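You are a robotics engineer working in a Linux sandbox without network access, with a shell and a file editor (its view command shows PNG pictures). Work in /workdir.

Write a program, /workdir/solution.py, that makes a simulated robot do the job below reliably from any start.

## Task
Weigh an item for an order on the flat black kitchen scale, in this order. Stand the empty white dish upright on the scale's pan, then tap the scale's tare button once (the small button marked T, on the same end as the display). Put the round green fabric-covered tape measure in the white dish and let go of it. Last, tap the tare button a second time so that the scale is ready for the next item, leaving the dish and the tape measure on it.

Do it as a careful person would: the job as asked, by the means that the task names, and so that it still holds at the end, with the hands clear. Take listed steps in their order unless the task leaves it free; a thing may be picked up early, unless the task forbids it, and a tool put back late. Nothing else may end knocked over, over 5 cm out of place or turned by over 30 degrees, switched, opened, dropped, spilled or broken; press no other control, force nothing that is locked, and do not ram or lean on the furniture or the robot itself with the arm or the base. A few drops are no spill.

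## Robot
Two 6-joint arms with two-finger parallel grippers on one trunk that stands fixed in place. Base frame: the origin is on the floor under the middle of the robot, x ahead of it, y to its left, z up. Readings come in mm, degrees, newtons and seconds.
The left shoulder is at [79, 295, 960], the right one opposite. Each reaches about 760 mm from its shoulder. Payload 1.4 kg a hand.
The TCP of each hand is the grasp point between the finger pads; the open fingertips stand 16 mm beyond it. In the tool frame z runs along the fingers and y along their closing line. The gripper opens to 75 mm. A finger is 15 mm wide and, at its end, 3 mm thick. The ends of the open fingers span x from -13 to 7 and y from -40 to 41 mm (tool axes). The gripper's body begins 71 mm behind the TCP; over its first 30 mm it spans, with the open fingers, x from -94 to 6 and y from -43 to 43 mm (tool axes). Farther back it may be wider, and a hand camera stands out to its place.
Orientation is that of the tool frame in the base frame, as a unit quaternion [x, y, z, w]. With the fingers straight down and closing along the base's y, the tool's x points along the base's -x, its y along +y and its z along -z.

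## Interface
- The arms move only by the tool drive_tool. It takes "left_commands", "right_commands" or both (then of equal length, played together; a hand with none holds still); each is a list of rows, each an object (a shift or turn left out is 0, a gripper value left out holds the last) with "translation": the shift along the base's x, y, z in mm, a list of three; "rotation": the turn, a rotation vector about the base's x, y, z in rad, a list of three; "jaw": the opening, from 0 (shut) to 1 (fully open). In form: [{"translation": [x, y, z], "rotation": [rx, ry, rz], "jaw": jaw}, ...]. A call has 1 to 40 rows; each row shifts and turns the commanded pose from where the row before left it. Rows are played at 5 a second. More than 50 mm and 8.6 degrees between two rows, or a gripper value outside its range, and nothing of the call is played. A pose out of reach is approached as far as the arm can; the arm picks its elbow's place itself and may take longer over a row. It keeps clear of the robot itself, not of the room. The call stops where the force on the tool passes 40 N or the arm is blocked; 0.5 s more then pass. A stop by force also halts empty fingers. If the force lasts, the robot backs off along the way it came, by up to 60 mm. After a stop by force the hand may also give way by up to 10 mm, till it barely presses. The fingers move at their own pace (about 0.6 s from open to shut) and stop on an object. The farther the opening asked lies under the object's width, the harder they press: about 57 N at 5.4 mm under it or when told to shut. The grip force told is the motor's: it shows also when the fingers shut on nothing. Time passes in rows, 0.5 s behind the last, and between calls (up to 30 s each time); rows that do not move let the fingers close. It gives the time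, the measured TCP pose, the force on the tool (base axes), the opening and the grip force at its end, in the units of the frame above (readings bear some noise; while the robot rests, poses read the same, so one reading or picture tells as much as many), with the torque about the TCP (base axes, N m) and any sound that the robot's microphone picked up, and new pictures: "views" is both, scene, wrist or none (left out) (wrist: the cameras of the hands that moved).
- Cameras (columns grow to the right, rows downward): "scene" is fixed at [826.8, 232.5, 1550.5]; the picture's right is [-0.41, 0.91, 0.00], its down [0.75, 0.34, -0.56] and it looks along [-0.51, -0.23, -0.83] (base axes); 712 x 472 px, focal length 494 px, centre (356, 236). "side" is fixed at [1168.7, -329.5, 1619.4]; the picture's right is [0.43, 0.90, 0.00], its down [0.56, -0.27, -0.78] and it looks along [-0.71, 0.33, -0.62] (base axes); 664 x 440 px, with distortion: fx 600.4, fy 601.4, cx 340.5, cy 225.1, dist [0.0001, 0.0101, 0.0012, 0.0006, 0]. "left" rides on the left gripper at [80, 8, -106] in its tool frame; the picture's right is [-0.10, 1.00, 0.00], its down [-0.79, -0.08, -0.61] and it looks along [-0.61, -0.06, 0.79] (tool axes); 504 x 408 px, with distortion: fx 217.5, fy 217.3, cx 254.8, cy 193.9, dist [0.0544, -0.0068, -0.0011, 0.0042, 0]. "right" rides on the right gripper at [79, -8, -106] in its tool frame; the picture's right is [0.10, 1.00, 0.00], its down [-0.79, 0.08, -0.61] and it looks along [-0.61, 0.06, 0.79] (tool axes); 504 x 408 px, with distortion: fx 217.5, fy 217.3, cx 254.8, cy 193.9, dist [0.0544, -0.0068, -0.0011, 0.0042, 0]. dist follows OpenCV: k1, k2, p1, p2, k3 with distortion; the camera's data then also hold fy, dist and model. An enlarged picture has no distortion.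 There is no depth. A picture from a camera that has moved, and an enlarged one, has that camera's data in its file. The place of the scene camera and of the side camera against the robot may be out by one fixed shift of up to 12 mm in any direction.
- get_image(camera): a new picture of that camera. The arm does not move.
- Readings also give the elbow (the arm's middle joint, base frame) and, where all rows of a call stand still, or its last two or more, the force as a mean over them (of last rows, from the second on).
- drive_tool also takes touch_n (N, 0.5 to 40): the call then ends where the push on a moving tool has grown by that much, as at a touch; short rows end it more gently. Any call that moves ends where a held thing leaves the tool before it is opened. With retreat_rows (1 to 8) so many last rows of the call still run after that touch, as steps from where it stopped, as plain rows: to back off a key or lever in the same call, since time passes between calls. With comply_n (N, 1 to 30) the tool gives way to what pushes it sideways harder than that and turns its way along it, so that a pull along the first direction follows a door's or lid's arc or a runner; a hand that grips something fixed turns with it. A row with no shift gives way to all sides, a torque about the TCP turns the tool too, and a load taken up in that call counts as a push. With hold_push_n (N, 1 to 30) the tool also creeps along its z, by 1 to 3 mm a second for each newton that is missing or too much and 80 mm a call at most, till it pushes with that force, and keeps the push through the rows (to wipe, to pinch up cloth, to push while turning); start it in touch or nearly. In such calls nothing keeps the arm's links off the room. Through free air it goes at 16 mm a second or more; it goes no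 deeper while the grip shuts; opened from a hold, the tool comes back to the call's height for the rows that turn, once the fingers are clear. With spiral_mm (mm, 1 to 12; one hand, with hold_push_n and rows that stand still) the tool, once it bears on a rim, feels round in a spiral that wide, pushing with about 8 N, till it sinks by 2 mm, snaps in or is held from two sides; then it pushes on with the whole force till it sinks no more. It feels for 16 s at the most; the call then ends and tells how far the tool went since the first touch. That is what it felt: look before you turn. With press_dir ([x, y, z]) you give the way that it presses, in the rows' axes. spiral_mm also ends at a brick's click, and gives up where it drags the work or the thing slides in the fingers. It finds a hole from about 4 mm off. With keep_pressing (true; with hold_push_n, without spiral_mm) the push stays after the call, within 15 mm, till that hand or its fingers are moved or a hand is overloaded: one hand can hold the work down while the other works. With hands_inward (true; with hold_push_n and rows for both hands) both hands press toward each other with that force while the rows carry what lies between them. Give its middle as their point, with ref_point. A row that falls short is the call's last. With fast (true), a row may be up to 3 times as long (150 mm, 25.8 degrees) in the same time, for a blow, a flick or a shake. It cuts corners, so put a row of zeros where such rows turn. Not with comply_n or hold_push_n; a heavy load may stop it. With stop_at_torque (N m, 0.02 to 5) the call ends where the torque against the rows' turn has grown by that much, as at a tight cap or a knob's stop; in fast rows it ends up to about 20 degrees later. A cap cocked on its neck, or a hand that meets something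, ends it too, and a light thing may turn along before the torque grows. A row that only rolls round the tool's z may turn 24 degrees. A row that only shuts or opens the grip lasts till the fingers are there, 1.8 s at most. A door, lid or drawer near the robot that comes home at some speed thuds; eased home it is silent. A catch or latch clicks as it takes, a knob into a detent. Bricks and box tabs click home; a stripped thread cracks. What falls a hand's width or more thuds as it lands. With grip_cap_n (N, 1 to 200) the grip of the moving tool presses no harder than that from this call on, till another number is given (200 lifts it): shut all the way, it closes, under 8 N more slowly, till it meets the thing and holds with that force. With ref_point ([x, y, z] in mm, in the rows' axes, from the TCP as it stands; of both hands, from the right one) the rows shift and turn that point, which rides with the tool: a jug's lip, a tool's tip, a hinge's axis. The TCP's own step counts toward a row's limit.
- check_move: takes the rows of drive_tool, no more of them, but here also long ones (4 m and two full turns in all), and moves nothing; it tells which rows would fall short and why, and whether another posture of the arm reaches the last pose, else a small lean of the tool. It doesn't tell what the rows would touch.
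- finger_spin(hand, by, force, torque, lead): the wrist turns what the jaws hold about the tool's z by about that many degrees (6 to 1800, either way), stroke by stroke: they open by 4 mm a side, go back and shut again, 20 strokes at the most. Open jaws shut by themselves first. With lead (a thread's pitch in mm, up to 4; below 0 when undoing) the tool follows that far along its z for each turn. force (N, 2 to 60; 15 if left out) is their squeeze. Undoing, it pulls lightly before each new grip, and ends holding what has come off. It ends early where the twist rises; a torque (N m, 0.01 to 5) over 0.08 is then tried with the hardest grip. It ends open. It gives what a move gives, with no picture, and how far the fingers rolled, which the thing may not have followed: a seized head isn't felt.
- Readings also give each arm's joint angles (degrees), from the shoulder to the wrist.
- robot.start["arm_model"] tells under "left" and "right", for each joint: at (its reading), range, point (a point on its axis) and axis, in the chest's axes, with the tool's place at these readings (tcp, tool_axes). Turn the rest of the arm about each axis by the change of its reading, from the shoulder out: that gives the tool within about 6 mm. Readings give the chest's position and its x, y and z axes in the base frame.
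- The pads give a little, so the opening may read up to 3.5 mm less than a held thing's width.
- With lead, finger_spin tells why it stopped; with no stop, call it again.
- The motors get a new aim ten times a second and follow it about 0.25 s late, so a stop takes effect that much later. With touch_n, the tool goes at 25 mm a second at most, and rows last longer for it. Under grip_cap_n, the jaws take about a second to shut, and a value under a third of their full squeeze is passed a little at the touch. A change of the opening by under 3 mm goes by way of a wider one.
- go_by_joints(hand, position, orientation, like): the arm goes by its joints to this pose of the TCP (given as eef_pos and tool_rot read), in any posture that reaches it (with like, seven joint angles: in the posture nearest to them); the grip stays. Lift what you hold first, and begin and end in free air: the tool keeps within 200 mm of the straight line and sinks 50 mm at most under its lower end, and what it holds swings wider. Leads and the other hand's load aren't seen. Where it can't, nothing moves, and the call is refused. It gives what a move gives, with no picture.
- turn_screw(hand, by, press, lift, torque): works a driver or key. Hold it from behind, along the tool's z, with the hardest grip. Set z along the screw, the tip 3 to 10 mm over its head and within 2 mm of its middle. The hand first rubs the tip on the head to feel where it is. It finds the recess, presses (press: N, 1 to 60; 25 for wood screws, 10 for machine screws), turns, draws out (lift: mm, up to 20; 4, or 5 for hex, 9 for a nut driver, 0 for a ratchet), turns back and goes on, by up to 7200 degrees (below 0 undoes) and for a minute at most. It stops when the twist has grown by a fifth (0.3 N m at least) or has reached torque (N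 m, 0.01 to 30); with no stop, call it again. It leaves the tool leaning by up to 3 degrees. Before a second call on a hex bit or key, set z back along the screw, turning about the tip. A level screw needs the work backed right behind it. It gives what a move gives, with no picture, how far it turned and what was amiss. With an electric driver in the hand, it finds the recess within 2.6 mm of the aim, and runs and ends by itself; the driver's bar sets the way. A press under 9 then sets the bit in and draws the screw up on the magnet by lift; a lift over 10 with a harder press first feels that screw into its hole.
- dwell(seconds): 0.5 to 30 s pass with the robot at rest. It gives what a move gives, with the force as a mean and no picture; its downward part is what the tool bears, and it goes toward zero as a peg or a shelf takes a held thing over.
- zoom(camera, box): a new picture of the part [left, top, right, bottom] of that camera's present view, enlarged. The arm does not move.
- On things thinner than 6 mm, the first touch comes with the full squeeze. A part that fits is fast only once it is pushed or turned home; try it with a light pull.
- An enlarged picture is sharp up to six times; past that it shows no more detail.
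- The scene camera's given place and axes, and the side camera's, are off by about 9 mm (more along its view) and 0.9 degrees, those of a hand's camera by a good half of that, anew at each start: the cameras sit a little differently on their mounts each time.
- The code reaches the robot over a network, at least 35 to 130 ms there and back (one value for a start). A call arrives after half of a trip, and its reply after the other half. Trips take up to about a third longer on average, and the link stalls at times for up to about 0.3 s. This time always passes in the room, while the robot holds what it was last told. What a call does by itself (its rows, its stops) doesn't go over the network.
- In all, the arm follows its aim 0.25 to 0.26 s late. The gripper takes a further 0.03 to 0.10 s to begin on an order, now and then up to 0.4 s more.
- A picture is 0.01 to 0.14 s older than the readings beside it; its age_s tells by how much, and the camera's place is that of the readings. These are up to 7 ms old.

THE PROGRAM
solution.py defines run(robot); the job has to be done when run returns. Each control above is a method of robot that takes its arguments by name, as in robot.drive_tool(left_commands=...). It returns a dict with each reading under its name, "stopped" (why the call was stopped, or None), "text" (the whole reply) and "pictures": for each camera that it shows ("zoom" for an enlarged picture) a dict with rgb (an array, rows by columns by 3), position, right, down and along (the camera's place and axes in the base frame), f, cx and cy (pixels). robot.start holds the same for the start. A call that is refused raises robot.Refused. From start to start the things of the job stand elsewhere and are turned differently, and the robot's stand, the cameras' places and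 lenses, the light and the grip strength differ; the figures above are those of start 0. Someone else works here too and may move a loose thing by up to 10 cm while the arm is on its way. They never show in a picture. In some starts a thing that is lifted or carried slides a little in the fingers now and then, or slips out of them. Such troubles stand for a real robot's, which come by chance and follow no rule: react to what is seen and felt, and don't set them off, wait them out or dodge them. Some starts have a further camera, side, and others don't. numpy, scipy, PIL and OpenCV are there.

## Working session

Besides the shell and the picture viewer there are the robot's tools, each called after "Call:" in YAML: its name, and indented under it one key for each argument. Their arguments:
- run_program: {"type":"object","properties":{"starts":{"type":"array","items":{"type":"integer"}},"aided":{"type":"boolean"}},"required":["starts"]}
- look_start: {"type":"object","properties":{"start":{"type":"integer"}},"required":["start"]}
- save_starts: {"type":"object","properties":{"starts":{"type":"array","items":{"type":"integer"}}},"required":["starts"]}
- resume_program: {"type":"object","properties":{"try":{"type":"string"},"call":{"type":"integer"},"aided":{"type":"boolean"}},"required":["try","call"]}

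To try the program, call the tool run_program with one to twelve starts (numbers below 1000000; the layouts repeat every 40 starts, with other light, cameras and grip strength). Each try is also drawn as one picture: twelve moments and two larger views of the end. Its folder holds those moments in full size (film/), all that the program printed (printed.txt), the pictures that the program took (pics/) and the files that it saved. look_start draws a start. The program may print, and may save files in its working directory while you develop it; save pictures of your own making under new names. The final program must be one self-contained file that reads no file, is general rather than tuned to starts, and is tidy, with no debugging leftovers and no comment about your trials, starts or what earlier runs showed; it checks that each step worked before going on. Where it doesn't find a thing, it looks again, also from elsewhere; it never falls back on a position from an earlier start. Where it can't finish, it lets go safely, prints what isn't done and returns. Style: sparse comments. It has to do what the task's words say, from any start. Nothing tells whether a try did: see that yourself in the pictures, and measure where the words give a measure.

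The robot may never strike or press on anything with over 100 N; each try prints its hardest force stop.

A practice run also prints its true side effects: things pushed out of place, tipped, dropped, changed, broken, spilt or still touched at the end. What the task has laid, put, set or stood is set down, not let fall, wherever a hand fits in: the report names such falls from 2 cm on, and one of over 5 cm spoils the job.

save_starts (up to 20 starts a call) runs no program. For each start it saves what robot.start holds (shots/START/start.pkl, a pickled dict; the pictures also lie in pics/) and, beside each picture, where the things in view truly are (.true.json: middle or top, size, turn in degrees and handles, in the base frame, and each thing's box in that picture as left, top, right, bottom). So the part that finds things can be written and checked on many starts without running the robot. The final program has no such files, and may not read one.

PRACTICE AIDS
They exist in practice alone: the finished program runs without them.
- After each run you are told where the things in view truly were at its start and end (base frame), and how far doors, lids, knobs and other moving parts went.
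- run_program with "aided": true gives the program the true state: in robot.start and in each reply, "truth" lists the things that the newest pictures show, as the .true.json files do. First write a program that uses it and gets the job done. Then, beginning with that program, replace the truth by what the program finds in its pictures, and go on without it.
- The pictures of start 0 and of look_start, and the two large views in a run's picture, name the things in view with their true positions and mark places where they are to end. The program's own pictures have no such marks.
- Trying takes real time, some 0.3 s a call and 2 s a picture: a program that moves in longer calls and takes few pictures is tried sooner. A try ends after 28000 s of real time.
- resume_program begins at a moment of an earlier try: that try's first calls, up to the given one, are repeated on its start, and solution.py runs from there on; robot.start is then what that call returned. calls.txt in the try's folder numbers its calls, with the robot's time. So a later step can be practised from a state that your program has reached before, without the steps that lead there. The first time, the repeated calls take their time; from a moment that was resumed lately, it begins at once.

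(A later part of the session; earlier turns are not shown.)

Call:
run_program:
  starts: [2,3,5,6,8,9,10,12,13,14,16,18]
  aided: true

```text
start 2: the program ran to its end; ended at 215 s after 288 calls; force stops 0; side effects: none; picture: runs/011_start2/film.png
truly, at the start (base frame, mm): glazed bead dish middle [334.0, 58.0, 772.0], turned 156.0 degrees; kitchen scale pan top [515.0, -51.0, 778.0], turned -45.0 degrees; kitchen scale tare button middle [480.0, -163.0, 779.0], slid to -0.0 (shut 0.0, open 2.0); fabric covered tape measure middle [649.0, 132.0, 790.0], turned -105.0 degrees; kitchen scale middle [502.0, -64.0, 769.0], turned -45.0 degrees; resin pendant middle [422.0, 289.0, 763.0], turned -15.0 degrees; resin pendant middle [398.0, 331.0, 763.0], turned -40.0 degrees; resin pendant middle [357.0, 355.0, 763.0], turned -65.0 degrees; long beading needle middle [627.0, 82.0, 826.0], turned -108.0 degrees; glue tube cap middle [592.0, 84.0, 770.0], turned -4.0 degrees; long beading needle middle [628.0, 82.0, 826.0], turned -108.0 degrees; long beading needle middle [631.0, 83.0, 827.0], turned -108.0 degrees; glue tube cap middle [608.0, 92.0, 770.0], turned -3.0 degrees; small flowered vase middle [634.0, 72.0, 789.0], turned -105.0 degrees; tool drawer middle [331.0, 218.0, 641.0], slid to 0.0 (shut 0.0, open 320.0); round nose pliers handle middle [521.0, 268.0, 764.0], turned to -0.0 degrees (shut 0.0, open 13.0)
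truly, at the end (base frame, mm): glazed bead dish middle [514.0, -51.0, 790.0], turned -145.0 degrees; kitchen scale pan top [515.0, -51.0, 778.0], turned -45.0 degrees; kitchen scale tare button middle [480.0, -163.0, 779.0], slid to -0.0 (shut 0.0, open 2.0); fabric covered tape measure middle [519.0, -51.0, 797.0], turned -103.0 degrees; resin pendant middle [357.0, 355.0, 763.0], turned -65.0 degrees; resin pendant middle [398.0, 331.0, 763.0], turned -40.0 degrees; resin pendant middle [422.0, 289.0, 763.0], turned -15.0 degrees; silver bangle middle [311.0, 431.0, 763.0], turned -45.0 degrees; spinner switch middle [543.0, 365.0, 802.0], turned to -20.0 degrees (shut -20.0, open 20.0); brass ring middle [244.0, 449.0, 762.0], turned -45.0 degrees; round nose pliers handle middle [521.0, 268.0, 764.0], turned to -0.0 degrees (shut 0.0, open 13.0); round nose pliers middle [546.0, 280.0, 764.0], turned -37.0 degrees; curing lamp start button middle [508.0, 515.0, 827.0], slid to -0.0 (shut 0.0, open 2.0); clear spinner bowl middle [594.0, 410.0, 822.0], turned -45.0 degrees; measuring jug middle [191.0, 552.0, 832.0], turned 140.0 degrees; spinner turntable middle [594.0, 410.0, 801.0], turned to 0.0 degrees (shut 0.0, open 360.0)
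truly, parts that move: kitchen scale tare button slides from 0 (shut) to 2 (open) mm: -0 at the start, -0 to -0 on the way, -0 at the end; tool drawer slides from 0 (shut) to 320 (open) mm: 0 at the start, 0 to 0 on the way, 0 at the end; round nose pliers handle turns from 0 (shut) to 13 (open) degrees: -0 at the start, -0 to -0 on the way, -0 at the end; spinner switch turns from -20 (shut) to 20 (open) degrees: -20 at the start, -20 to -20 on the way, -20 at the end; curing lamp start button slides from 0 (shut) to 2 (open) mm: -0 at the start, -0 to -0 on the way, -0 at the end; spinner turntable turns from 0 (shut) to 360 (open) degrees: 0 at the start, 0 to 0 on the way, 0 at the end; tape measure rewind button slides from 0 (shut) to 1 (open) mm: -0 at the start, -0 to -0 on the way, -0 at the end; tape measure pull tab slides from 0 (shut) to 1500 (open) mm: 0 at the start, 0 to 0.1 on the way, 0 at the end

start 3: the program ran to its end; ended at 130 s after 144 calls; force stops 0; side effects: none; picture: runs/011_start3/film.png
truly, at the start (base frame, mm): glazed bead dish middle [274.0, 92.0, 772.0], turned -93.0 degrees; kitchen scale pan top [515.0, -51.0, 778.0], turned -45.0 degrees; kitchen scale tare button middle [480.0, -163.0, 779.0], slid to -0.0 (shut 0.0, open 2.0); fabric covered tape measure middle [649.0, 132.0, 790.0], turned -105.0 degrees; kitchen scale middle [502.0, -63.0, 769.0], turned -45.0 degrees; resin pendant middle [422.0, 289.0, 763.0], turned -15.0 degrees; resin pendant middle [398.0, 331.0, 763.0], turned -40.0 degrees; resin pendant middle [356.0, 355.0, 763.0], turned -65.0 degrees; round nose pliers handle middle [521.0, 268.0, 764.0], turned to -0.0 degrees (shut 0.0, open 13.0); long beading needle middle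 [628.0, 82.0, 826.0], turned -108.0 degrees; long beading needle middle [629.0, 82.0, 827.0], turned -107.0 degrees; small glue tube middle [594.0, 122.0, 771.0], turned -4.0 degrees; glue tube cap middle [592.0, 84.0, 770.0], turned -4.0 degrees; long beading needle middle [631.0, 83.0, 827.0], turned -108.0 degrees; round nose pliers middle [545.0, 280.0, 764.0], turned -37.0 degrees; tool drawer middle [331.0, 218.0, 641.0], slid to 0.0 (shut 0.0, open 320.0)
truly, at the end (base frame, mm): glazed bead dish middle [515.0, -51.0, 790.0], turned -141.0 degrees; kitchen scale pan top [515.0, -51.0, 778.0], turned -45.0 degrees; kitchen scale tare button middle [480.0, -163.0, 779.0], slid to -0.0 (shut 0.0, open 2.0); fabric covered tape measure middle [516.0, -52.0, 796.0], turned -142.0 degrees; resin pendant middle [356.0, 355.0, 763.0], turned -65.0 degrees; resin pendant middle [398.0, 331.0, 763.0], turned -40.0 degrees; resin pendant middle [422.0, 289.0, 763.0], turned -15.0 degrees; silver bangle middle [311.0, 431.0, 763.0], turned -45.0 degrees; brass ring middle [244.0, 449.0, 762.0], turned -45.0 degrees; spinner switch middle [543.0, 365.0, 802.0], turned to -20.0 degrees (shut -20.0, open 20.0); round nose pliers handle middle [521.0, 268.0, 764.0], turned to -0.0 degrees (shut 0.0, open 13.0); round nose pliers middle [545.0, 280.0, 764.0], turned -37.0 degrees; curing lamp start button middle [508.0, 516.0, 827.0], slid to -0.0 (shut 0.0, open 2.0); measuring jug middle [191.0, 552.0, 832.0], turned 140.0 degrees; clear spinner bowl middle [594.0, 410.0, 822.0], turned -45.0 degrees; spinner turntable middle [594.0, 410.0, 801.0], turned to 0.0 degrees (shut 0.0, open 360.0)
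truly, parts that move: kitchen scale tare button slides from 0 (shut) to 2 (open) mm: -0 at the start, -0 to -0 on the way, -0 at the end; round nose pliers handle turns from 0 (shut) to 13 (open) degrees: -0 at the start, -0 to -0 on the way, -0 at the end; tool drawer slides from 0 (shut) to 320 (open) mm: 0 at the start, 0 to 0 on the way, 0 at the end; spinner switch turns from -20 (shut) to 20 (open) degrees: -20 at the start, -20 to -20 on the way, -20 at the end; curing lamp start button slides from 0 (shut) to 2 (open) mm: -0 at the start, -0 to -0 on the way, -0 at the end; spinner turntable turns from 0 (shut) to 360 (open) degrees: 0 at the start, 0 to 0 on the way, 0 at the end; tape measure rewind button slides from 0 (shut) to 1 (open) mm: -0 at the start, -0 to -0 on the way, -0 at the end; tape measure pull tab slides from 0 (shut) to 1500 (open) mm: 0 at the start, 0 to 0 on the way, 0 at the end

start 5: the program ran to its end; ended at 123 s after 135 calls; force stops 0; side effects: none; picture: runs/011_start5/film.png
truly, at the start (base frame, mm): glazed bead dish middle [368.0, 79.0, 772.0], turned -97.0 degrees; kitchen scale pan top [479.0, -86.0, 778.0], turned -45.0 degrees; kitchen scale tare button middle [445.0, -199.0, 779.0], slid to -0.0 (shut 0.0, open 2.0); fabric covered tape measure middle [614.0, 97.0, 790.0], turned -105.0 degrees; resin pendant middle [387.0, 254.0, 763.0], turned -15.0 degrees; kitchen scale middle [467.0, -99.0, 769.0], turned -45.0 degrees; resin pendant middle [363.0, 295.0, 763.0], turned -40.0 degrees; resin pendant middle [321.0, 320.0, 763.0], turned -65.0 degrees; round nose pliers handle middle [486.0, 233.0, 764.0], turned to -0.0 degrees (shut 0.0, open 13.0); round nose pliers middle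 [510.0, 245.0, 764.0], turned -37.0 degrees; small glue tube middle [559.0, 87.0, 771.0], turned -4.0 degrees; long beading needle middle [591.0, 46.0, 826.0], turned -108.0 degrees; glue tube cap middle [557.0, 49.0, 770.0], turned -4.0 degrees; long beading needle middle [593.0, 47.0, 827.0], turned -107.0 degrees; spinner switch middle [507.0, 330.0, 802.0], turned to -20.0 degrees (shut -20.0, open 20.0); long beading needle middle [596.0, 48.0, 827.0], turned -108.0 degrees
truly, at the end (base frame, mm): glazed bead dish middle [481.0, -85.0, 790.0], turned -102.0 degrees; kitchen scale pan top [479.0, -86.0, 778.0], turned -45.0 degrees; kitchen scale tare button middle [445.0, -199.0, 779.0], slid to -0.0 (shut 0.0, open 2.0); fabric covered tape measure middle [481.0, -85.0, 796.0], turned -140.0 degrees; resin pendant middle [321.0, 320.0, 763.0], turned -65.0 degrees; resin pendant middle [363.0, 295.0, 763.0], turned -40.0 degrees; resin pendant middle [387.0, 254.0, 763.0], turned -15.0 degrees; silver bangle middle [276.0, 396.0, 763.0], turned -45.0 degrees; spinner switch middle [507.0, 330.0, 802.0], turned to -20.0 degrees (shut -20.0, open 20.0); round nose pliers handle middle [486.0, 233.0, 764.0], turned to -0.0 degrees (shut 0.0, open 13.0); brass ring middle [208.0, 414.0, 762.0], turned -45.0 degrees; curing lamp start button middle [473.0, 480.0, 827.0], slid to -0.0 (shut 0.0, open 2.0); round nose pliers middle [510.0, 245.0, 764.0], turned -37.0 degrees; clear spinner bowl middle [558.0, 375.0, 822.0], turned -45.0 degrees; spinner turntable middle [558.0, 375.0, 801.0], turned to 0.0 degrees (shut 0.0, open 360.0); electric bead spinner middle [549.0, 365.0, 778.0], turned -45.0 degrees
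truly, parts that move: kitchen scale tare button slides from 0 (shut) to 2 (open) mm: -0 at the start, -0 to -0 on the way, -0 at the end; round nose pliers handle turns from 0 (shut) to 13 (open) degrees: -0 at the start, -0 to -0 on the way, -0 at the end; spinner switch turns from -20 (shut) to 20 (open) degrees: -20 at the start, -20 to -20 on the way, -20 at the end; curing lamp start button slides from 0 (shut) to 2 (open) mm: -0 at the start, -0 to -0 on the way, -0 at the end; spinner turntable turns from 0 (shut) to 360 (open) degrees: 0 at the start, 0 to 0 on the way, 0 at the end; tool drawer slides from 0 (shut) to 320 (open) mm: 0 at the start, 0 to 0 on the way, 0 at the end; tape measure rewind button slides from 0 (shut) to 1 (open) mm: -0 at the start, -0 to -0 on the way, -0 at the end; tape measure pull tab slides from 0 (shut) to 1500 (open) mm: 0 at the start, 0 to 0.3 on the way, 0.3 at the end

start 6: the program ran to its end; ended at 132 s after 148 calls; force stops 0; side effects: none; picture: runs/011_start6/film.png
truly, at the start (base frame, mm): glazed bead dish middle [296.0, 196.0, 772.0], turned -110.0 degrees; kitchen scale pan top [515.0, 20.0, 778.0], turned -45.0 degrees; kitchen scale tare button middle [480.0, -92.0, 779.0], slid to -0.0 (shut 0.0, open 2.0); fabric covered tape measure middle [649.0, 203.0, 790.0], turned -105.0 degrees; resin pendant middle [422.0, 360.0, 763.0], turned -15.0 degrees; resin pendant middle [398.0, 402.0, 763.0], turned -40.0 degrees; resin pendant middle [356.0, 426.0, 763.0], turned -65.0 degrees; round nose pliers handle middle [521.0, 339.0, 764.0], turned to -0.0 degrees (shut 0.0, open 13.0); silver bangle middle [311.0, 502.0, 763.0], turned -45.0 degrees; round nose pliers middle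 [545.0, 351.0, 764.0], turned -37.0 degrees; tool drawer middle [331.0, 289.0, 641.0], slid to 0.0 (shut 0.0, open 320.0); kitchen scale middle [502.0, 7.0, 769.0], turned -45.0 degrees; brass ring middle [244.0, 520.0, 762.0], turned -45.0 degrees; spinner switch middle [543.0, 436.0, 802.0], turned to -20.0 degrees (shut -20.0, open 20.0); small glue tube middle [594.0, 193.0, 771.0], turned -4.0 degrees; glue tube cap middle [592.0, 155.0, 770.0], turned -4.0 degrees
truly, at the end (base frame, mm): glazed bead dish middle [519.0, 22.0, 790.0], turned -142.0 degrees; kitchen scale pan top [515.0, 20.0, 778.0], turned -45.0 degrees; kitchen scale tare button middle [480.0, -92.0, 779.0], slid to -0.0 (shut 0.0, open 2.0); fabric covered tape measure middle [521.0, 19.0, 796.0], turned -141.0 degrees; resin pendant middle [422.0, 360.0, 763.0], turned -15.0 degrees; resin pendant middle [398.0, 402.0, 763.0], turned -40.0 degrees; resin pendant middle [356.0, 426.0, 763.0], turned -65.0 degrees; round nose pliers handle middle [521.0, 339.0, 764.0], turned to -0.0 degrees (shut 0.0, open 13.0); round nose pliers middle [545.0, 351.0, 764.0], turned -37.0 degrees; silver bangle middle [311.0, 502.0, 763.0], turned -45.0 degrees; spinner switch middle [543.0, 436.0, 802.0], turned to -20.0 degrees (shut -20.0, open 20.0); brass ring middle [244.0, 520.0, 762.0], turned -45.0 degrees; tool drawer middle [331.0, 289.0, 641.0], slid to 0.0 (shut 0.0, open 320.0); small glue tube middle [594.0, 193.0, 771.0], turned -4.0 degrees; clear spinner bowl middle [594.0, 481.0, 822.0], turned -45.0 degrees; small glue tube middle [610.0, 201.0, 769.0], turned -3.0 degrees
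truly, parts that move: kitchen scale tare button slides from 0 (shut) to 2 (open) mm: -0 at the start, -0 to -0 on the way, -0 at the end; round nose pliers handle turns from 0 (shut) to 13 (open) degrees: -0 at the start, -0 to -0 on the way, -0 at the end; tool drawer slides from 0 (shut) to 320 (open) mm: 0 at the start, 0 to 0 on the way, 0 at the end; spinner switch turns from -20 (shut) to 20 (open) degrees: -20 at the start, -20 to -20 on the way, -20 at the end; tape measure rewind button slides from 0 (shut) to 1 (open) mm: -0 at the start, -0 to -0 on the way, -0 at the end; tape measure pull tab slides from 0 (shut) to 1500 (open) mm: 0 at the start, 0 to 0.6 on the way, 0 at the end

start 8: the program ran to its end; ended at 319 s after 468 calls; force stops 0; side effects: none; picture: runs/011_start8/film.png
truly, at the start (base frame, mm): glazed bead dish middle [271.0, 66.0, 772.0], turned -28.0 degrees; kitchen scale pan top [515.0, -51.0, 778.0], turned -45.0 degrees; kitchen scale tare button middle [480.0, -163.0, 779.0], slid to -0.0 (shut 0.0, open 2.0); fabric covered tape measure middle [649.0, 132.0, 790.0], turned -105.0 degrees; kitchen scale middle [502.0, -63.0, 769.0], turned -45.0 degrees; resin pendant middle [422.0, 289.0, 763.0], turned -15.0 degrees; resin pendant middle [398.0, 331.0, 763.0], turned -40.0 degrees; resin pendant middle [356.0, 355.0, 763.0], turned -65.0 degrees; round nose pliers handle middle [521.0, 268.0, 764.0], turned to -0.0 degrees (shut 0.0, open 13.0); round nose pliers middle [545.0, 280.0, 764.0], turned -37.0 degrees; long beading needle middle [627.0, 82.0, 826.0], turned -108.0 degrees; long beading needle middle [628.0, 82.0, 826.0], turned -108.0 degrees; small glue tube middle [594.0, 122.0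, 771.0], turned -4.0 degrees; long beading needle middle [629.0, 82.0, 827.0], turned -107.0 degrees; tool drawer middle [331.0, 218.0, 641.0], slid to 0.0 (shut 0.0, open 320.0); long beading needle middle [631.0, 83.0, 827.0], turned -108.0 degrees
truly, at the end (base frame, mm): glazed bead dish middle [505.0, -52.0, 790.0], turned -134.0 degrees; kitchen scale pan top [515.0, -51.0, 778.0], turned -45.0 degrees; kitchen scale tare button middle [480.0, -163.0, 779.0], slid to -0.0 (shut 0.0, open 2.0); fabric covered tape measure middle [508.0, -49.0, 794.0], turned 122.0 degrees; resin pendant middle [356.0, 355.0, 763.0], turned -65.0 degrees; resin pendant middle [398.0, 331.0, 763.0], turned -40.0 degrees; resin pendant middle [422.0, 289.0, 763.0], turned -15.0 degrees; silver bangle middle [311.0, 431.0, 763.0], turned -45.0 degrees; spinner switch middle [543.0, 365.0, 802.0], turned to -20.0 degrees (shut -20.0, open 20.0); brass ring middle [244.0, 449.0, 762.0], turned -45.0 degrees; round nose pliers handle middle [521.0, 268.0, 764.0], turned to -0.0 degrees (shut 0.0, open 13.0); round nose pliers middle [545.0, 280.0, 764.0], turned -37.0 degrees; curing lamp start button middle [508.0, 516.0, 827.0], slid to -0.0 (shut 0.0, open 2.0); clear spinner bowl middle [594.0, 410.0, 823.0], turned -45.0 degrees; measuring jug middle [191.0, 552.0, 832.0], turned 140.0 degrees; tape measure pull tab middle [517.0, -103.0, 793.0], slid to 16.4 (shut 0.0, open 1500.0)
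truly, parts that move: kitchen scale tare button slides from 0 (shut) to 2 (open) mm: -0 at the start, -0 to -0 on the way, -0 at the end; round nose pliers handle turns from 0 (shut) to 13 (open) degrees: -0 at the start, -0 to -0 on the way, -0 at the end; tool drawer slides from 0 (shut) to 320 (open) mm: 0 at the start, 0 to 0 on the way, 0 at the end; spinner switch turns from -20 (shut) to 20 (open) degrees: -20 at the start, -20 to -20 on the way, -20 at the end; curing lamp start button slides from 0 (shut) to 2 (open) mm: -0 at the start, -0 to -0 on the way, -0 at the end; spinner turntable turns from 0 (shut) to 360 (open) degrees: 0 at the start, 0 to 0 on the way, 0 at the end; tape measure rewind button slides from 0 (shut) to 1 (open) mm: -0 at the start, -0 to -0 on the way, -0 at the end; tape measure pull tab slides from 0 (shut) to 1500 (open) mm: 0 at the start, 0 to 16.6 on the way, 16.4 at the end

start 9: the program ran to its end; ended at 324 s after 467 calls; force stops 0; side effects: dish white was dropped, not set down; picture: runs/011_start9/film.png
truly, at the start (base frame, mm): glazed bead dish middle [385.0, 156.0, 772.0], turned 12.0 degrees; kitchen scale pan top [515.0, 20.0, 778.0], turned -45.0 degrees; kitchen scale tare button middle [480.0, -93.0, 779.0], slid to -0.0 (shut 0.0, open 2.0); fabric covered tape measure middle [649.0, 202.0, 790.0], turned -105.0 degrees; kitchen scale middle [502.0, 7.0, 769.0], turned -45.0 degrees; resin pendant middle [422.0, 360.0, 763.0], turned -15.0 degrees; resin pendant middle [398.0, 401.0, 763.0], turned -40.0 degrees; resin pendant middle [357.0, 426.0, 763.0], turned -65.0 degrees; round nose pliers handle middle [521.0, 339.0, 764.0], turned to -0.0 degrees (shut 0.0, open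 13.0); long beading needle middle [627.0, 152.0, 826.0], turned -108.0 degrees; glue tube cap middle [592.0, 155.0, 770.0], turned -4.0 degrees; long beading needle middle [628.0, 153.0, 826.0], turned -108.0 degrees; long beading needle middle [629.0, 153.0, 827.0], turned -107.0 degrees; tool drawer middle [331.0, 289.0, 641.0], slid to 0.0 (shut 0.0, open 320.0); small glue tube middle [594.0, 193.0, 771.0], turned -4.0 degrees; long beading needle middle [631.0, 154.0, 827.0], turned -108.0 degrees
truly, at the end (base frame, mm): glazed bead dish middle [378.0, 39.0, 12.0], turned -163.0 degrees; kitchen scale pan top [515.0, 20.0, 778.0], turned -45.0 degrees; kitchen scale tare button middle [480.0, -93.0, 779.0], slid to -0.0 (shut 0.0, open 2.0); resin pendant middle [422.0, 360.0, 763.0], turned -15.0 degrees; resin pendant middle [398.0, 401.0, 763.0], turned -40.0 degrees; resin pendant middle [357.0, 426.0, 763.0], turned -65.0 degrees; round nose pliers handle middle [521.0, 339.0, 764.0], turned to -0.0 degrees (shut 0.0, open 13.0); silver bangle middle [311.0, 502.0, 763.0], turned -45.0 degrees; round nose pliers middle [546.0, 351.0, 764.0], turned -37.0 degrees; spinner switch middle [543.0, 436.0, 802.0], turned to -20.0 degrees (shut -20.0, open 20.0); brass ring middle [244.0, 520.0, 762.0], turned -45.0 degrees; tool drawer middle [331.0, 289.0, 641.0], slid to 0.0 (shut 0.0, open 320.0); small glue tube middle [594.0, 193.0, 771.0], turned -4.0 degrees; clear spinner bowl middle [594.0, 481.0, 822.0], turned -45.0 degrees; small glue tube middle [610.0, 200.0, 769.0], turned -3.0 degrees; long beading needle middle [627.0, 152.0, 826.0], turned -108.0 degrees
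truly, parts that move: kitchen scale tare button slides from 0 (shut) to 2 (open) mm: -0 at the start, -0 to -0 on the way, -0 at the end; round nose pliers handle turns from 0 (shut) to 13 (open) degrees: -0 at the start, -0 to -0 on the way, -0 at the end; tool drawer slides from 0 (shut) to 320 (open) mm: 0 at the start, 0 to 0 on the way, 0 at the end; spinner switch turns from -20 (shut) to 20 (open) degrees: -20 at the start, -20 to -20 on the way, -20 at the end; tape measure rewind button slides from 0 (shut) to 1 (open) mm: -0 at the start, -0 to -0 on the way, -0 at the end; tape measure pull tab slides from 0 (shut) to 1500 (open) mm: 0 at the start, 0 to 0.1 on the way, 0 at the end; spinner turntable turns from 0 (shut) to 360 (open) degrees: 0 at the start, 0 to 0 on the way, 0 at the end

start 10: the program ran to its end; ended at 131 s after 143 calls; force stops 0; side effects: none; picture: runs/011_start10/film.png
truly, at the start (base frame, mm): glazed bead dish middle [242.0, 116.0, 772.0], turned -119.0 degrees; kitchen scale pan top [444.0, -51.0, 778.0], turned -45.0 degrees; kitchen scale tare button middle [409.0, -163.0, 779.0], slid to -0.0 (shut 0.0, open 2.0); fabric covered tape measure middle [579.0, 132.0, 790.0], turned -105.0 degrees; resin pendant middle [352.0, 289.0, 763.0], turned -15.0 degrees; resin pendant middle [327.0, 331.0, 763.0], turned -40.0 degrees; round nose pliers handle middle [451.0, 268.0, 764.0], turned to -0.0 degrees (shut 0.0, open 13.0); resin pendant middle [286.0, 355.0, 763.0], turned -65.0 degrees; round nose pliers middle [475.0, 280.0, 764.0], turned -37.0 degrees; spinner switch middle [472.0, 365.0, 802.0], turned to -20.0 degrees (shut -20.0, open 20.0); small glue tube middle [524.0, 122.0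, 771.0], turned -4.0 degrees; long beading needle middle [556.0, 82.0, 826.0], turned -108.0 degrees; long beading needle middle [557.0, 82.0, 826.0], turned -108.0 degrees; long beading needle middle [558.0, 82.0, 827.0], turned -107.0 degrees; long beading needle middle [561.0, 83.0, 827.0], turned -108.0 degrees; small glue tube middle [540.0, 130.0, 769.0], turned -3.0 degrees
truly, at the end (base frame, mm): glazed bead dish middle [445.0, -49.0, 790.0], turned -138.0 degrees; kitchen scale pan top [444.0, -51.0, 778.0], turned -45.0 degrees; kitchen scale tare button middle [409.0, -163.0, 779.0], slid to -0.0 (shut 0.0, open 2.0); fabric covered tape measure middle [447.0, -51.0, 796.0], turned -143.0 degrees; resin pendant middle [352.0, 289.0, 763.0], turned -15.0 degrees; resin pendant middle [327.0, 331.0, 763.0], turned -40.0 degrees; spinner switch middle [472.0, 365.0, 802.0], turned to -20.0 degrees (shut -20.0, open 20.0); resin pendant middle [286.0, 355.0, 763.0], turned -65.0 degrees; round nose pliers handle middle [451.0, 268.0, 764.0], turned to -0.0 degrees (shut 0.0, open 13.0); round nose pliers middle [475.0, 280.0, 764.0], turned -37.0 degrees; clear spinner bowl middle [523.0, 410.0, 822.0], turned -45.0 degrees; spinner turntable middle [523.0, 410.0, 801.0], turned to 0.0 degrees (shut 0.0, open 360.0); silver bangle middle [240.0, 431.0, 763.0], turned -45.0 degrees; electric bead spinner middle [514.0, 401.0, 778.0], turned -45.0 degrees; curing lamp start button middle [438.0, 515.0, 827.0], slid to -0.0 (shut 0.0, open 2.0); tape measure rewind button middle [443.0, -51.0, 808.0], slid to -0.0 (shut 0.0, open 1.0)
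truly, parts that move: kitchen scale tare button slides from 0 (shut) to 2 (open) mm: -0 at the start, -0 to -0 on the way, -0 at the end; round nose pliers handle turns from 0 (shut) to 13 (open) degrees: -0 at the start, -0 to -0 on the way, -0 at the end; spinner switch turns from -20 (shut) to 20 (open) degrees: -20 at the start, -20 to -20 on the way, -20 at the end; spinner turntable turns from 0 (shut) to 360 (open) degrees: 0 at the start, 0 to 0 on the way, 0 at the end; curing lamp start button slides from 0 (shut) to 2 (open) mm: -0 at the start, -0 to -0 on the way, -0 at the end; tape measure rewind button slides from 0 (shut) to 1 (open) mm: -0 at the start, -0 to -0 on the way, -0 at the end; tape measure pull tab slides from 0 (shut) to 1500 (open) mm: 0 at the start, 0 to 0.6 on the way, 0.2 at the end

start 12: the program ran to its end; ended at 171 s after 206 calls; force stops 0; side effects: none; picture: runs/011_start12/film.png
truly, at the start (base frame, mm): glazed bead dish middle [306.0, 203.0, 772.0], turned 87.0 degrees; kitchen scale pan top [479.0, -16.0, 778.0], turned -45.0 degrees; kitchen scale tare button middle [445.0, -128.0, 779.0], slid to -0.0 (shut 0.0, open 2.0); fabric covered tape measure middle [614.0, 167.0, 790.0], turned -105.0 degrees; resin pendant middle [387.0, 324.0, 763.0], turned -15.0 degrees; resin pendant middle [363.0, 366.0, 763.0], turned -40.0 degrees; round nose pliers handle middle [486.0, 303.0, 764.0], turned to -0.0 degrees (shut 0.0, open 13.0); resin pendant middle [321.0, 390.0, 763.0], turned -65.0 degrees; round nose pliers middle [510.0, 316.0, 764.0], turned -37.0 degrees; spinner switch middle [508.0, 400.0, 802.0], turned to -20.0 degrees (shut -20.0, open 20.0); small glue tube middle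 [559.0, 157.0, 771.0], turned -4.0 degrees; long beading needle middle [591.0, 117.0, 826.0], turned -108.0 degrees; long beading needle middle [592.0, 117.0, 826.0], turned -108.0 degrees; long beading needle middle [593.0, 117.0, 827.0], turned -107.0 degrees; kitchen scale middle [467.0, -28.0, 769.0], turned -45.0 degrees; long beading needle middle [596.0, 118.0, 827.0], turned -108.0 degrees
truly, at the end (base frame, mm): glazed bead dish middle [478.0, -15.0, 790.0], turned 93.0 degrees; kitchen scale pan top [479.0, -16.0, 778.0], turned -45.0 degrees; kitchen scale tare button middle [445.0, -128.0, 779.0], slid to -0.0 (shut 0.0, open 2.0); fabric covered tape measure middle [478.0, -16.0, 796.0], turned -140.0 degrees; resin pendant middle [387.0, 324.0, 763.0], turned -15.0 degrees; resin pendant middle [363.0, 366.0, 763.0], turned -40.0 degrees; resin pendant middle [321.0, 390.0, 763.0], turned -65.0 degrees; round nose pliers handle middle [486.0, 303.0, 764.0], turned to -0.0 degrees (shut 0.0, open 13.0); spinner switch middle [508.0, 400.0, 802.0], turned to -20.0 degrees (shut -20.0, open 20.0); round nose pliers middle [510.0, 316.0, 764.0], turned -37.0 degrees; silver bangle middle [276.0, 467.0, 763.0], turned -45.0 degrees; clear spinner bowl middle [559.0, 445.0, 822.0], turned -45.0 degrees; spinner turntable middle [559.0, 445.0, 801.0], turned to 0.0 degrees (shut 0.0, open 360.0); electric bead spinner middle [549.0, 436.0, 778.0], turned -45.0 degrees; brass ring middle [209.0, 484.0, 762.0], turned -45.0 degrees; curing lamp start button middle [473.0, 551.0, 827.0], slid to -0.0 (shut 0.0, open 2.0)
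truly, parts that move: kitchen scale tare button slides from 0 (shut) to 2 (open) mm: -0 at the start, -0 to -0 on the way, -0 at the end; round nose pliers handle turns from 0 (shut) to 13 (open) degrees: -0 at the start, -0 to -0 on the way, -0 at the end; spinner switch turns from -20 (shut) to 20 (open) degrees: -20 at the start, -20 to -20 on the way, -20 at the end; spinner turntable turns from 0 (shut) to 360 (open) degrees: 0 at the start, 0 to 0 on the way, 0 at the end; curing lamp start button slides from 0 (shut) to 2 (open) mm: -0 at the start, -0 to -0 on the way, -0 at the end; tool drawer slides from 0 (shut) to 320 (open) mm: 0 at the start, 0 to 0 on the way, 0 at the end; tape measure rewind button slides from 0 (shut) to 1 (open) mm: -0 at the start, -0 to -0 on the way, -0 at the end; tape measure pull tab slides from 0 (shut) to 1500 (open) mm: 0 at the start, 0 to 0.5 on the way, 0.2 at the end

start 13: the program ran to its end; ended at 147 s after 164 calls; force stops 0; side effects: none; picture: runs/011_start13/film.png
truly, at the start (base frame, mm): glazed bead dish middle [294.0, 120.0, 772.0], turned -131.0 degrees; kitchen scale pan top [515.0, -51.0, 778.0], turned -45.0 degrees; kitchen scale tare button middle [480.0, -163.0, 779.0], slid to -0.0 (shut 0.0, open 2.0); fabric covered tape measure middle [649.0, 132.0, 790.0], turned -105.0 degrees; kitchen scale middle [502.0, -64.0, 769.0], turned -45.0 degrees; resin pendant middle [422.0, 289.0, 763.0], turned -15.0 degrees; resin pendant middle [398.0, 331.0, 763.0], turned -40.0 degrees; resin pendant middle [357.0, 355.0, 763.0], turned -65.0 degrees; round nose pliers handle middle [521.0, 268.0, 764.0], turned to -0.0 degrees (shut 0.0, open 13.0); round nose pliers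 middle [546.0, 280.0, 764.0], turned -37.0 degrees; tool drawer middle [331.0, 218.0, 641.0], slid to 0.0 (shut 0.0, open 320.0); small glue tube middle [594.0, 122.0, 771.0], turned -4.0 degrees; long beading needle middle [629.0, 82.0, 827.0], turned -107.0 degrees; glue tube cap middle [592.0, 84.0, 770.0], turned -4.0 degrees; long beading needle middle [631.0, 83.0, 827.0], turned -108.0 degrees; silver bangle middle [311.0, 431.0, 763.0], turned -45.0 degrees
truly, at the end (base frame, mm): glazed bead dish middle [515.0, -50.0, 790.0], turned -165.0 degrees; kitchen scale pan top [515.0, -51.0, 778.0], turned -45.0 degrees; kitchen scale tare button middle [480.0, -163.0, 779.0], slid to -0.0 (shut 0.0, open 2.0); fabric covered tape measure middle [515.0, -49.0, 796.0], turned -146.0 degrees; resin pendant middle [357.0, 355.0, 763.0], turned -65.0 degrees; resin pendant middle [398.0, 331.0, 763.0], turned -40.0 degrees; resin pendant middle [422.0, 289.0, 763.0], turned -15.0 degrees; silver bangle middle [311.0, 431.0, 763.0], turned -45.0 degrees; brass ring middle [244.0, 449.0, 762.0], turned -45.0 degrees; spinner switch middle [543.0, 365.0, 802.0], turned to -20.0 degrees (shut -20.0, open 20.0); round nose pliers handle middle [521.0, 268.0, 764.0], turned to -0.0 degrees (shut 0.0, open 13.0); round nose pliers middle [546.0, 280.0, 764.0], turned -37.0 degrees; curing lamp start button middle [508.0, 515.0, 827.0], slid to -0.0 (shut 0.0, open 2.0); measuring jug middle [191.0, 552.0, 832.0], turned 140.0 degrees; clear spinner bowl middle [594.0, 410.0, 822.0], turned -45.0 degrees; spinner turntable middle [594.0, 410.0, 801.0], turned to 0.0 degrees (shut 0.0, open 360.0)
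truly, parts that move: kitchen scale tare button slides from 0 (shut) to 2 (open) mm: -0 at the start, -0 to -0 on the way, -0 at the end; round nose pliers handle turns from 0 (shut) to 13 (open) degrees: -0 at the start, -0 to -0 on the way, -0 at the end; tool drawer slides from 0 (shut) to 320 (open) mm: 0 at the start, 0 to 0 on the way, 0 at the end; spinner switch turns from -20 (shut) to 20 (open) degrees: -20 at the start, -20 to -20 on the way, -20 at the end; curing lamp start button slides from 0 (shut) to 2 (open) mm: -0 at the start, -0 to -0 on the way, -0 at the end; spinner turntable turns from 0 (shut) to 360 (open) degrees: 0 at the start, 0 to 0 on the way, 0 at the end; tape measure rewind button slides from 0 (shut) to 1 (open) mm: -0 at the start, -0 to -0 on the way, -0 at the end; tape measure pull tab slides from 0 (shut) to 1500 (open) mm: 0 at the start, 0 to 0.1 on the way, 0 at the end

start 14: the program ran to its end; ended at 251 s after 289 calls; force stops 0; side effects: dish white was dropped, not set down; picture: runs/011_start14/film.png
truly, at the start (base frame, mm): glazed bead dish middle [334.0, 90.0, 772.0], turned 7.0 degrees; kitchen scale pan top [479.0, -86.0, 778.0], turned -45.0 degrees; kitchen scale tare button middle [445.0, -199.0, 779.0], slid to -0.0 (shut 0.0, open 2.0); fabric covered tape measure middle [614.0, 96.0, 790.0], turned -105.0 degrees; resin pendant middle [387.0, 254.0, 763.0], turned -15.0 degrees; kitchen scale middle [467.0, -99.0, 769.0], turned -45.0 degrees; resin pendant middle [363.0, 295.0, 763.0], turned -40.0 degrees; round nose pliers handle middle [486.0, 233.0, 764.0], turned to -0.0 degrees (shut 0.0, open 13.0); resin pendant middle [321.0, 320.0, 763.0], turned -65.0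 degrees; round nose pliers middle [510.0, 245.0, 764.0], turned -37.0 degrees; small glue tube middle [559.0, 87.0, 771.0], turned -4.0 degrees; long beading needle middle [591.0, 46.0, 826.0], turned -108.0 degrees; long beading needle middle [592.0, 47.0, 826.0], turned -108.0 degrees; long beading needle middle [593.0, 46.0, 827.0], turned -107.0 degrees; glue tube cap middle [557.0, 49.0, 770.0], turned -4.0 degrees; long beading needle middle [596.0, 48.0, 827.0], turned -108.0 degrees
truly, at the end (base frame, mm): glazed bead dish middle [273.0, 283.0, 772.0], turned 33.0 degrees; kitchen scale pan top [479.0, -86.0, 778.0], turned -45.0 degrees; kitchen scale tare button middle [445.0, -199.0, 779.0], slid to -0.0 (shut 0.0, open 2.0); fabric covered tape measure middle [270.0, 279.0, 778.0], turned 152.0 degrees; tape measure pull tab middle [294.0, 250.0, 790.0], slid to 0.0 (shut 0.0, open 1500.0); tape measure rewind button middle [269.0, 281.0, 790.0], slid to -0.0 (shut 0.0, open 1.0); resin pendant middle [363.0, 295.0, 763.0], turned -40.0 degrees; resin pendant middle [321.0, 320.0, 763.0], turned -65.0 degrees; resin pendant middle [387.0, 254.0, 763.0], turned -15.0 degrees; spinner switch middle [508.0, 330.0, 802.0], turned to -20.0 degrees (shut -20.0, open 20.0); silver bangle middle [276.0, 396.0, 763.0], turned -45.0 degrees; round nose pliers handle middle [486.0, 233.0, 764.0], turned to -0.0 degrees (shut 0.0, open 13.0); round nose pliers middle [510.0, 245.0, 764.0], turned -37.0 degrees; curing lamp start button middle [473.0, 480.0, 827.0], slid to -0.0 (shut 0.0, open 2.0); clear spinner bowl middle [559.0, 375.0, 822.0], turned -45.0 degrees; brass ring middle [209.0, 414.0, 762.0], turned -45.0 degrees
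truly, parts that move: kitchen scale tare button slides from 0 (shut) to 2 (open) mm: -0 at the start, -0 to -0 on the way, -0 at the end; round nose pliers handle turns from 0 (shut) to 13 (open) degrees: -0 at the start, -0 to -0 on the way, -0 at the end; spinner switch turns from -20 (shut) to 20 (open) degrees: -20 at the start, -20 to -20 on the way, -20 at the end; curing lamp start button slides from 0 (shut) to 2 (open) mm: -0 at the start, -0 to -0 on the way, -0 at the end; spinner turntable turns from 0 (shut) to 360 (open) degrees: 0 at the start, 0 to 0 on the way, 0 at the end; tool drawer slides from 0 (shut) to 320 (open) mm: 0 at the start, 0 to 0 on the way, 0 at the end; tape measure rewind button slides from 0 (shut) to 1 (open) mm: -0 at the start, -0 to -0 on the way, -0 at the end; tape measure pull tab slides from 0 (shut) to 1500 (open) mm: 0 at the start, 0 to 0 on the way, 0 at the end

start 16: the program ran to its end; ended at 136 s after 155 calls; force stops 0; side effects: none; picture: runs/011_start16/film.png
truly, at the start (base frame, mm): glazed bead dish middle [393.0, 185.0, 772.0], turned 41.0 degrees; kitchen scale pan top [479.0, -15.0, 778.0], turned -45.0 degrees; kitchen scale tare button middle [445.0, -128.0, 779.0], slid to -0.0 (shut 0.0, open 2.0); fabric covered tape measure middle [614.0, 167.0, 790.0], turned -105.0 degrees; resin pendant middle [387.0, 324.0, 763.0], turned -15.0 degrees; resin pendant middle [363.0, 366.0, 763.0], turned -40.0 degrees; resin pendant middle [321.0, 390.0, 763.0], turned -65.0 degrees; round nose pliers handle middle [486.0, 304.0, 764.0], turned to -0.0 degrees (shut 0.0, open 13.0); kitchen scale middle [467.0, -28.0, 769.0], turned -45.0 degrees; round nose pliers middle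 [510.0, 316.0, 764.0], turned -37.0 degrees; spinner switch middle [507.0, 400.0, 802.0], turned to -20.0 degrees (shut -20.0, open 20.0); small glue tube middle [559.0, 157.0, 771.0], turned -4.0 degrees; long beading needle middle [592.0, 118.0, 826.0], turned -108.0 degrees; long beading needle middle [593.0, 117.0, 827.0], turned -107.0 degrees; long beading needle middle [596.0, 118.0, 827.0], turned -108.0 degrees; glue tube cap middle [557.0, 120.0, 770.0], turned -4.0 degrees
truly, at the end (base frame, mm): glazed bead dish middle [476.0, -17.0, 790.0], turned 22.0 degrees; kitchen scale pan top [479.0, -15.0, 778.0], turned -45.0 degrees; kitchen scale tare button middle [445.0, -128.0, 779.0], slid to -0.0 (shut 0.0, open 2.0); fabric covered tape measure middle [476.0, -18.0, 796.0], turned -144.0 degrees; resin pendant middle [387.0, 324.0, 763.0], turned -15.0 degrees; resin pendant middle [363.0, 366.0, 763.0], turned -40.0 degrees; resin pendant middle [321.0, 390.0, 763.0], turned -65.0 degrees; round nose pliers handle middle [486.0, 304.0, 764.0], turned to -0.0 degrees (shut 0.0, open 13.0); spinner switch middle [507.0, 400.0, 802.0], turned to -20.0 degrees (shut -20.0, open 20.0); round nose pliers middle [510.0, 316.0, 764.0], turned -37.0 degrees; silver bangle middle [276.0, 467.0, 763.0], turned -45.0 degrees; brass ring middle [208.0, 484.0, 762.0], turned -45.0 degrees; clear spinner bowl middle [558.0, 446.0, 822.0], turned -45.0 degrees; spinner turntable middle [558.0, 446.0, 801.0], turned to 0.0 degrees (shut 0.0, open 360.0); electric bead spinner middle [549.0, 436.0, 778.0], turned -45.0 degrees; curing lamp start button middle [473.0, 551.0, 827.0], slid to -0.0 (shut 0.0, open 2.0)
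truly, parts that move: kitchen scale tare button slides from 0 (shut) to 2 (open) mm: -0 at the start, -0 to -0 on the way, -0 at the end; round nose pliers handle turns from 0 (shut) to 13 (open) degrees: -0 at the start, -0 to -0 on the way, -0 at the end; spinner switch turns from -20 (shut) to 20 (open) degrees: -20 at the start, -20 to -20 on the way, -20 at the end; spinner turntable turns from 0 (shut) to 360 (open) degrees: 0 at the start, 0 to 0 on the way, 0 at the end; curing lamp start button slides from 0 (shut) to 2 (open) mm: -0 at the start, -0 to -0 on the way, -0 at the end; tool drawer slides from 0 (shut) to 320 (open) mm: 0 at the start, 0 to 0 on the way, 0 at the end; tape measure rewind button slides from 0 (shut) to 1 (open) mm: -0 at the start, -0 to -0 on the way, -0 at the end; tape measure pull tab slides from 0 (shut) to 1500 (open) mm: 0 at the start, 0 to 0 on the way, 0 at the end

start 18: the program ran to its end; ended at 147 s after 154 calls; force stops 0; side effects: none; picture: runs/011_start18/film.png
truly, at the start (base frame, mm): glazed bead dish middle [409.0, 222.0, 772.0], turned -45.0 degrees; kitchen scale pan top [550.0, -15.0, 778.0], turned -45.0 degrees; kitchen scale tare button middle [516.0, -128.0, 779.0], slid to -0.0 (shut 0.0, open 2.0); fabric covered tape measure middle [685.0, 167.0, 790.0], turned -105.0 degrees; resin pendant middle [458.0, 324.0, 763.0], turned -15.0 degrees; resin pendant middle [392.0, 390.0, 763.0], turned -65.0 degrees; resin pendant middle [433.0, 366.0, 763.0], turned -40.0 degrees; silver bangle middle [346.0, 467.0, 763.0], turned -45.0 degrees; brass ring middle [279.0, 484.0, 762.0], turned -45.0 degrees; round nose pliers handle middle [557.0, 304.0, 764.0], turned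 to -0.0 degrees (shut 0.0, open 13.0); tool drawer middle [367.0, 254.0, 641.0], slid to 0.0 (shut 0.0, open 320.0); round nose pliers middle [581.0, 316.0, 764.0], turned -37.0 degrees; spinner switch middle [578.0, 401.0, 802.0], turned to -20.0 degrees (shut -20.0, open 20.0); kitchen scale middle [537.0, -28.0, 769.0], turned -45.0 degrees; measuring jug middle [226.0, 587.0, 832.0], turned 140.0 degrees; small glue tube middle [630.0, 158.0, 771.0], turned -4.0 degrees
truly, at the end (base frame, mm): glazed bead dish middle [550.0, -16.0, 790.0], turned -46.0 degrees; kitchen scale pan top [550.0, -15.0, 778.0], turned -45.0 degrees; kitchen scale tare button middle [516.0, -128.0, 779.0], slid to -0.0 (shut 0.0, open 2.0); fabric covered tape measure middle [551.0, -17.0, 796.0], turned -144.0 degrees; resin pendant middle [392.0, 390.0, 763.0], turned -65.0 degrees; resin pendant middle [433.0, 366.0, 763.0], turned -40.0 degrees; resin pendant middle [458.0, 324.0, 763.0], turned -15.0 degrees; silver bangle middle [346.0, 467.0, 763.0], turned -45.0 degrees; brass ring middle [279.0, 484.0, 762.0], turned -45.0 degrees; round nose pliers handle middle [557.0, 304.0, 764.0], turned to -0.0 degrees (shut 0.0, open 13.0); spinner switch middle [578.0, 401.0, 802.0], turned to -20.0 degrees (shut -20.0, open 20.0); round nose pliers middle [581.0, 316.0, 764.0], turned -37.0 degrees; measuring jug middle [226.0, 587.0, 832.0], turned 140.0 degrees; tool drawer middle [367.0, 254.0, 641.0], slid to 0.0 (shut 0.0, open 320.0); curing lamp start button middle [544.0, 551.0, 827.0], slid to -0.0 (shut 0.0, open 2.0); clear spinner bowl middle [629.0, 446.0, 822.0], turned -45.0 degrees
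truly, parts that move: kitchen scale tare button slides from 0 (shut) to 2 (open) mm: -0 at the start, -0 to -0 on the way, -0 at the end; round nose pliers handle turns from 0 (shut) to 13 (open) degrees: -0 at the start, -0 to -0 on the way, -0 at the end; tool drawer slides from 0 (shut) to 320 (open) mm: 0 at the start, 0 to 0 on the way, 0 at the end; spinner switch turns from -20 (shut) to 20 (open) degrees: -20 at the start, -20 to -20 on the way, -20 at the end; curing lamp start button slides from 0 (shut) to 2 (open) mm: -0 at the start, -0 to -0 on the way, -0 at the end; tape measure rewind button slides from 0 (shut) to 1 (open) mm: -0 at the start, -0 to -0 on the way, -0 at the end; tape measure pull tab slides from 0 (shut) to 1500 (open) mm: 0 at the start, 0 to 0 on the way, 0 at the end
```

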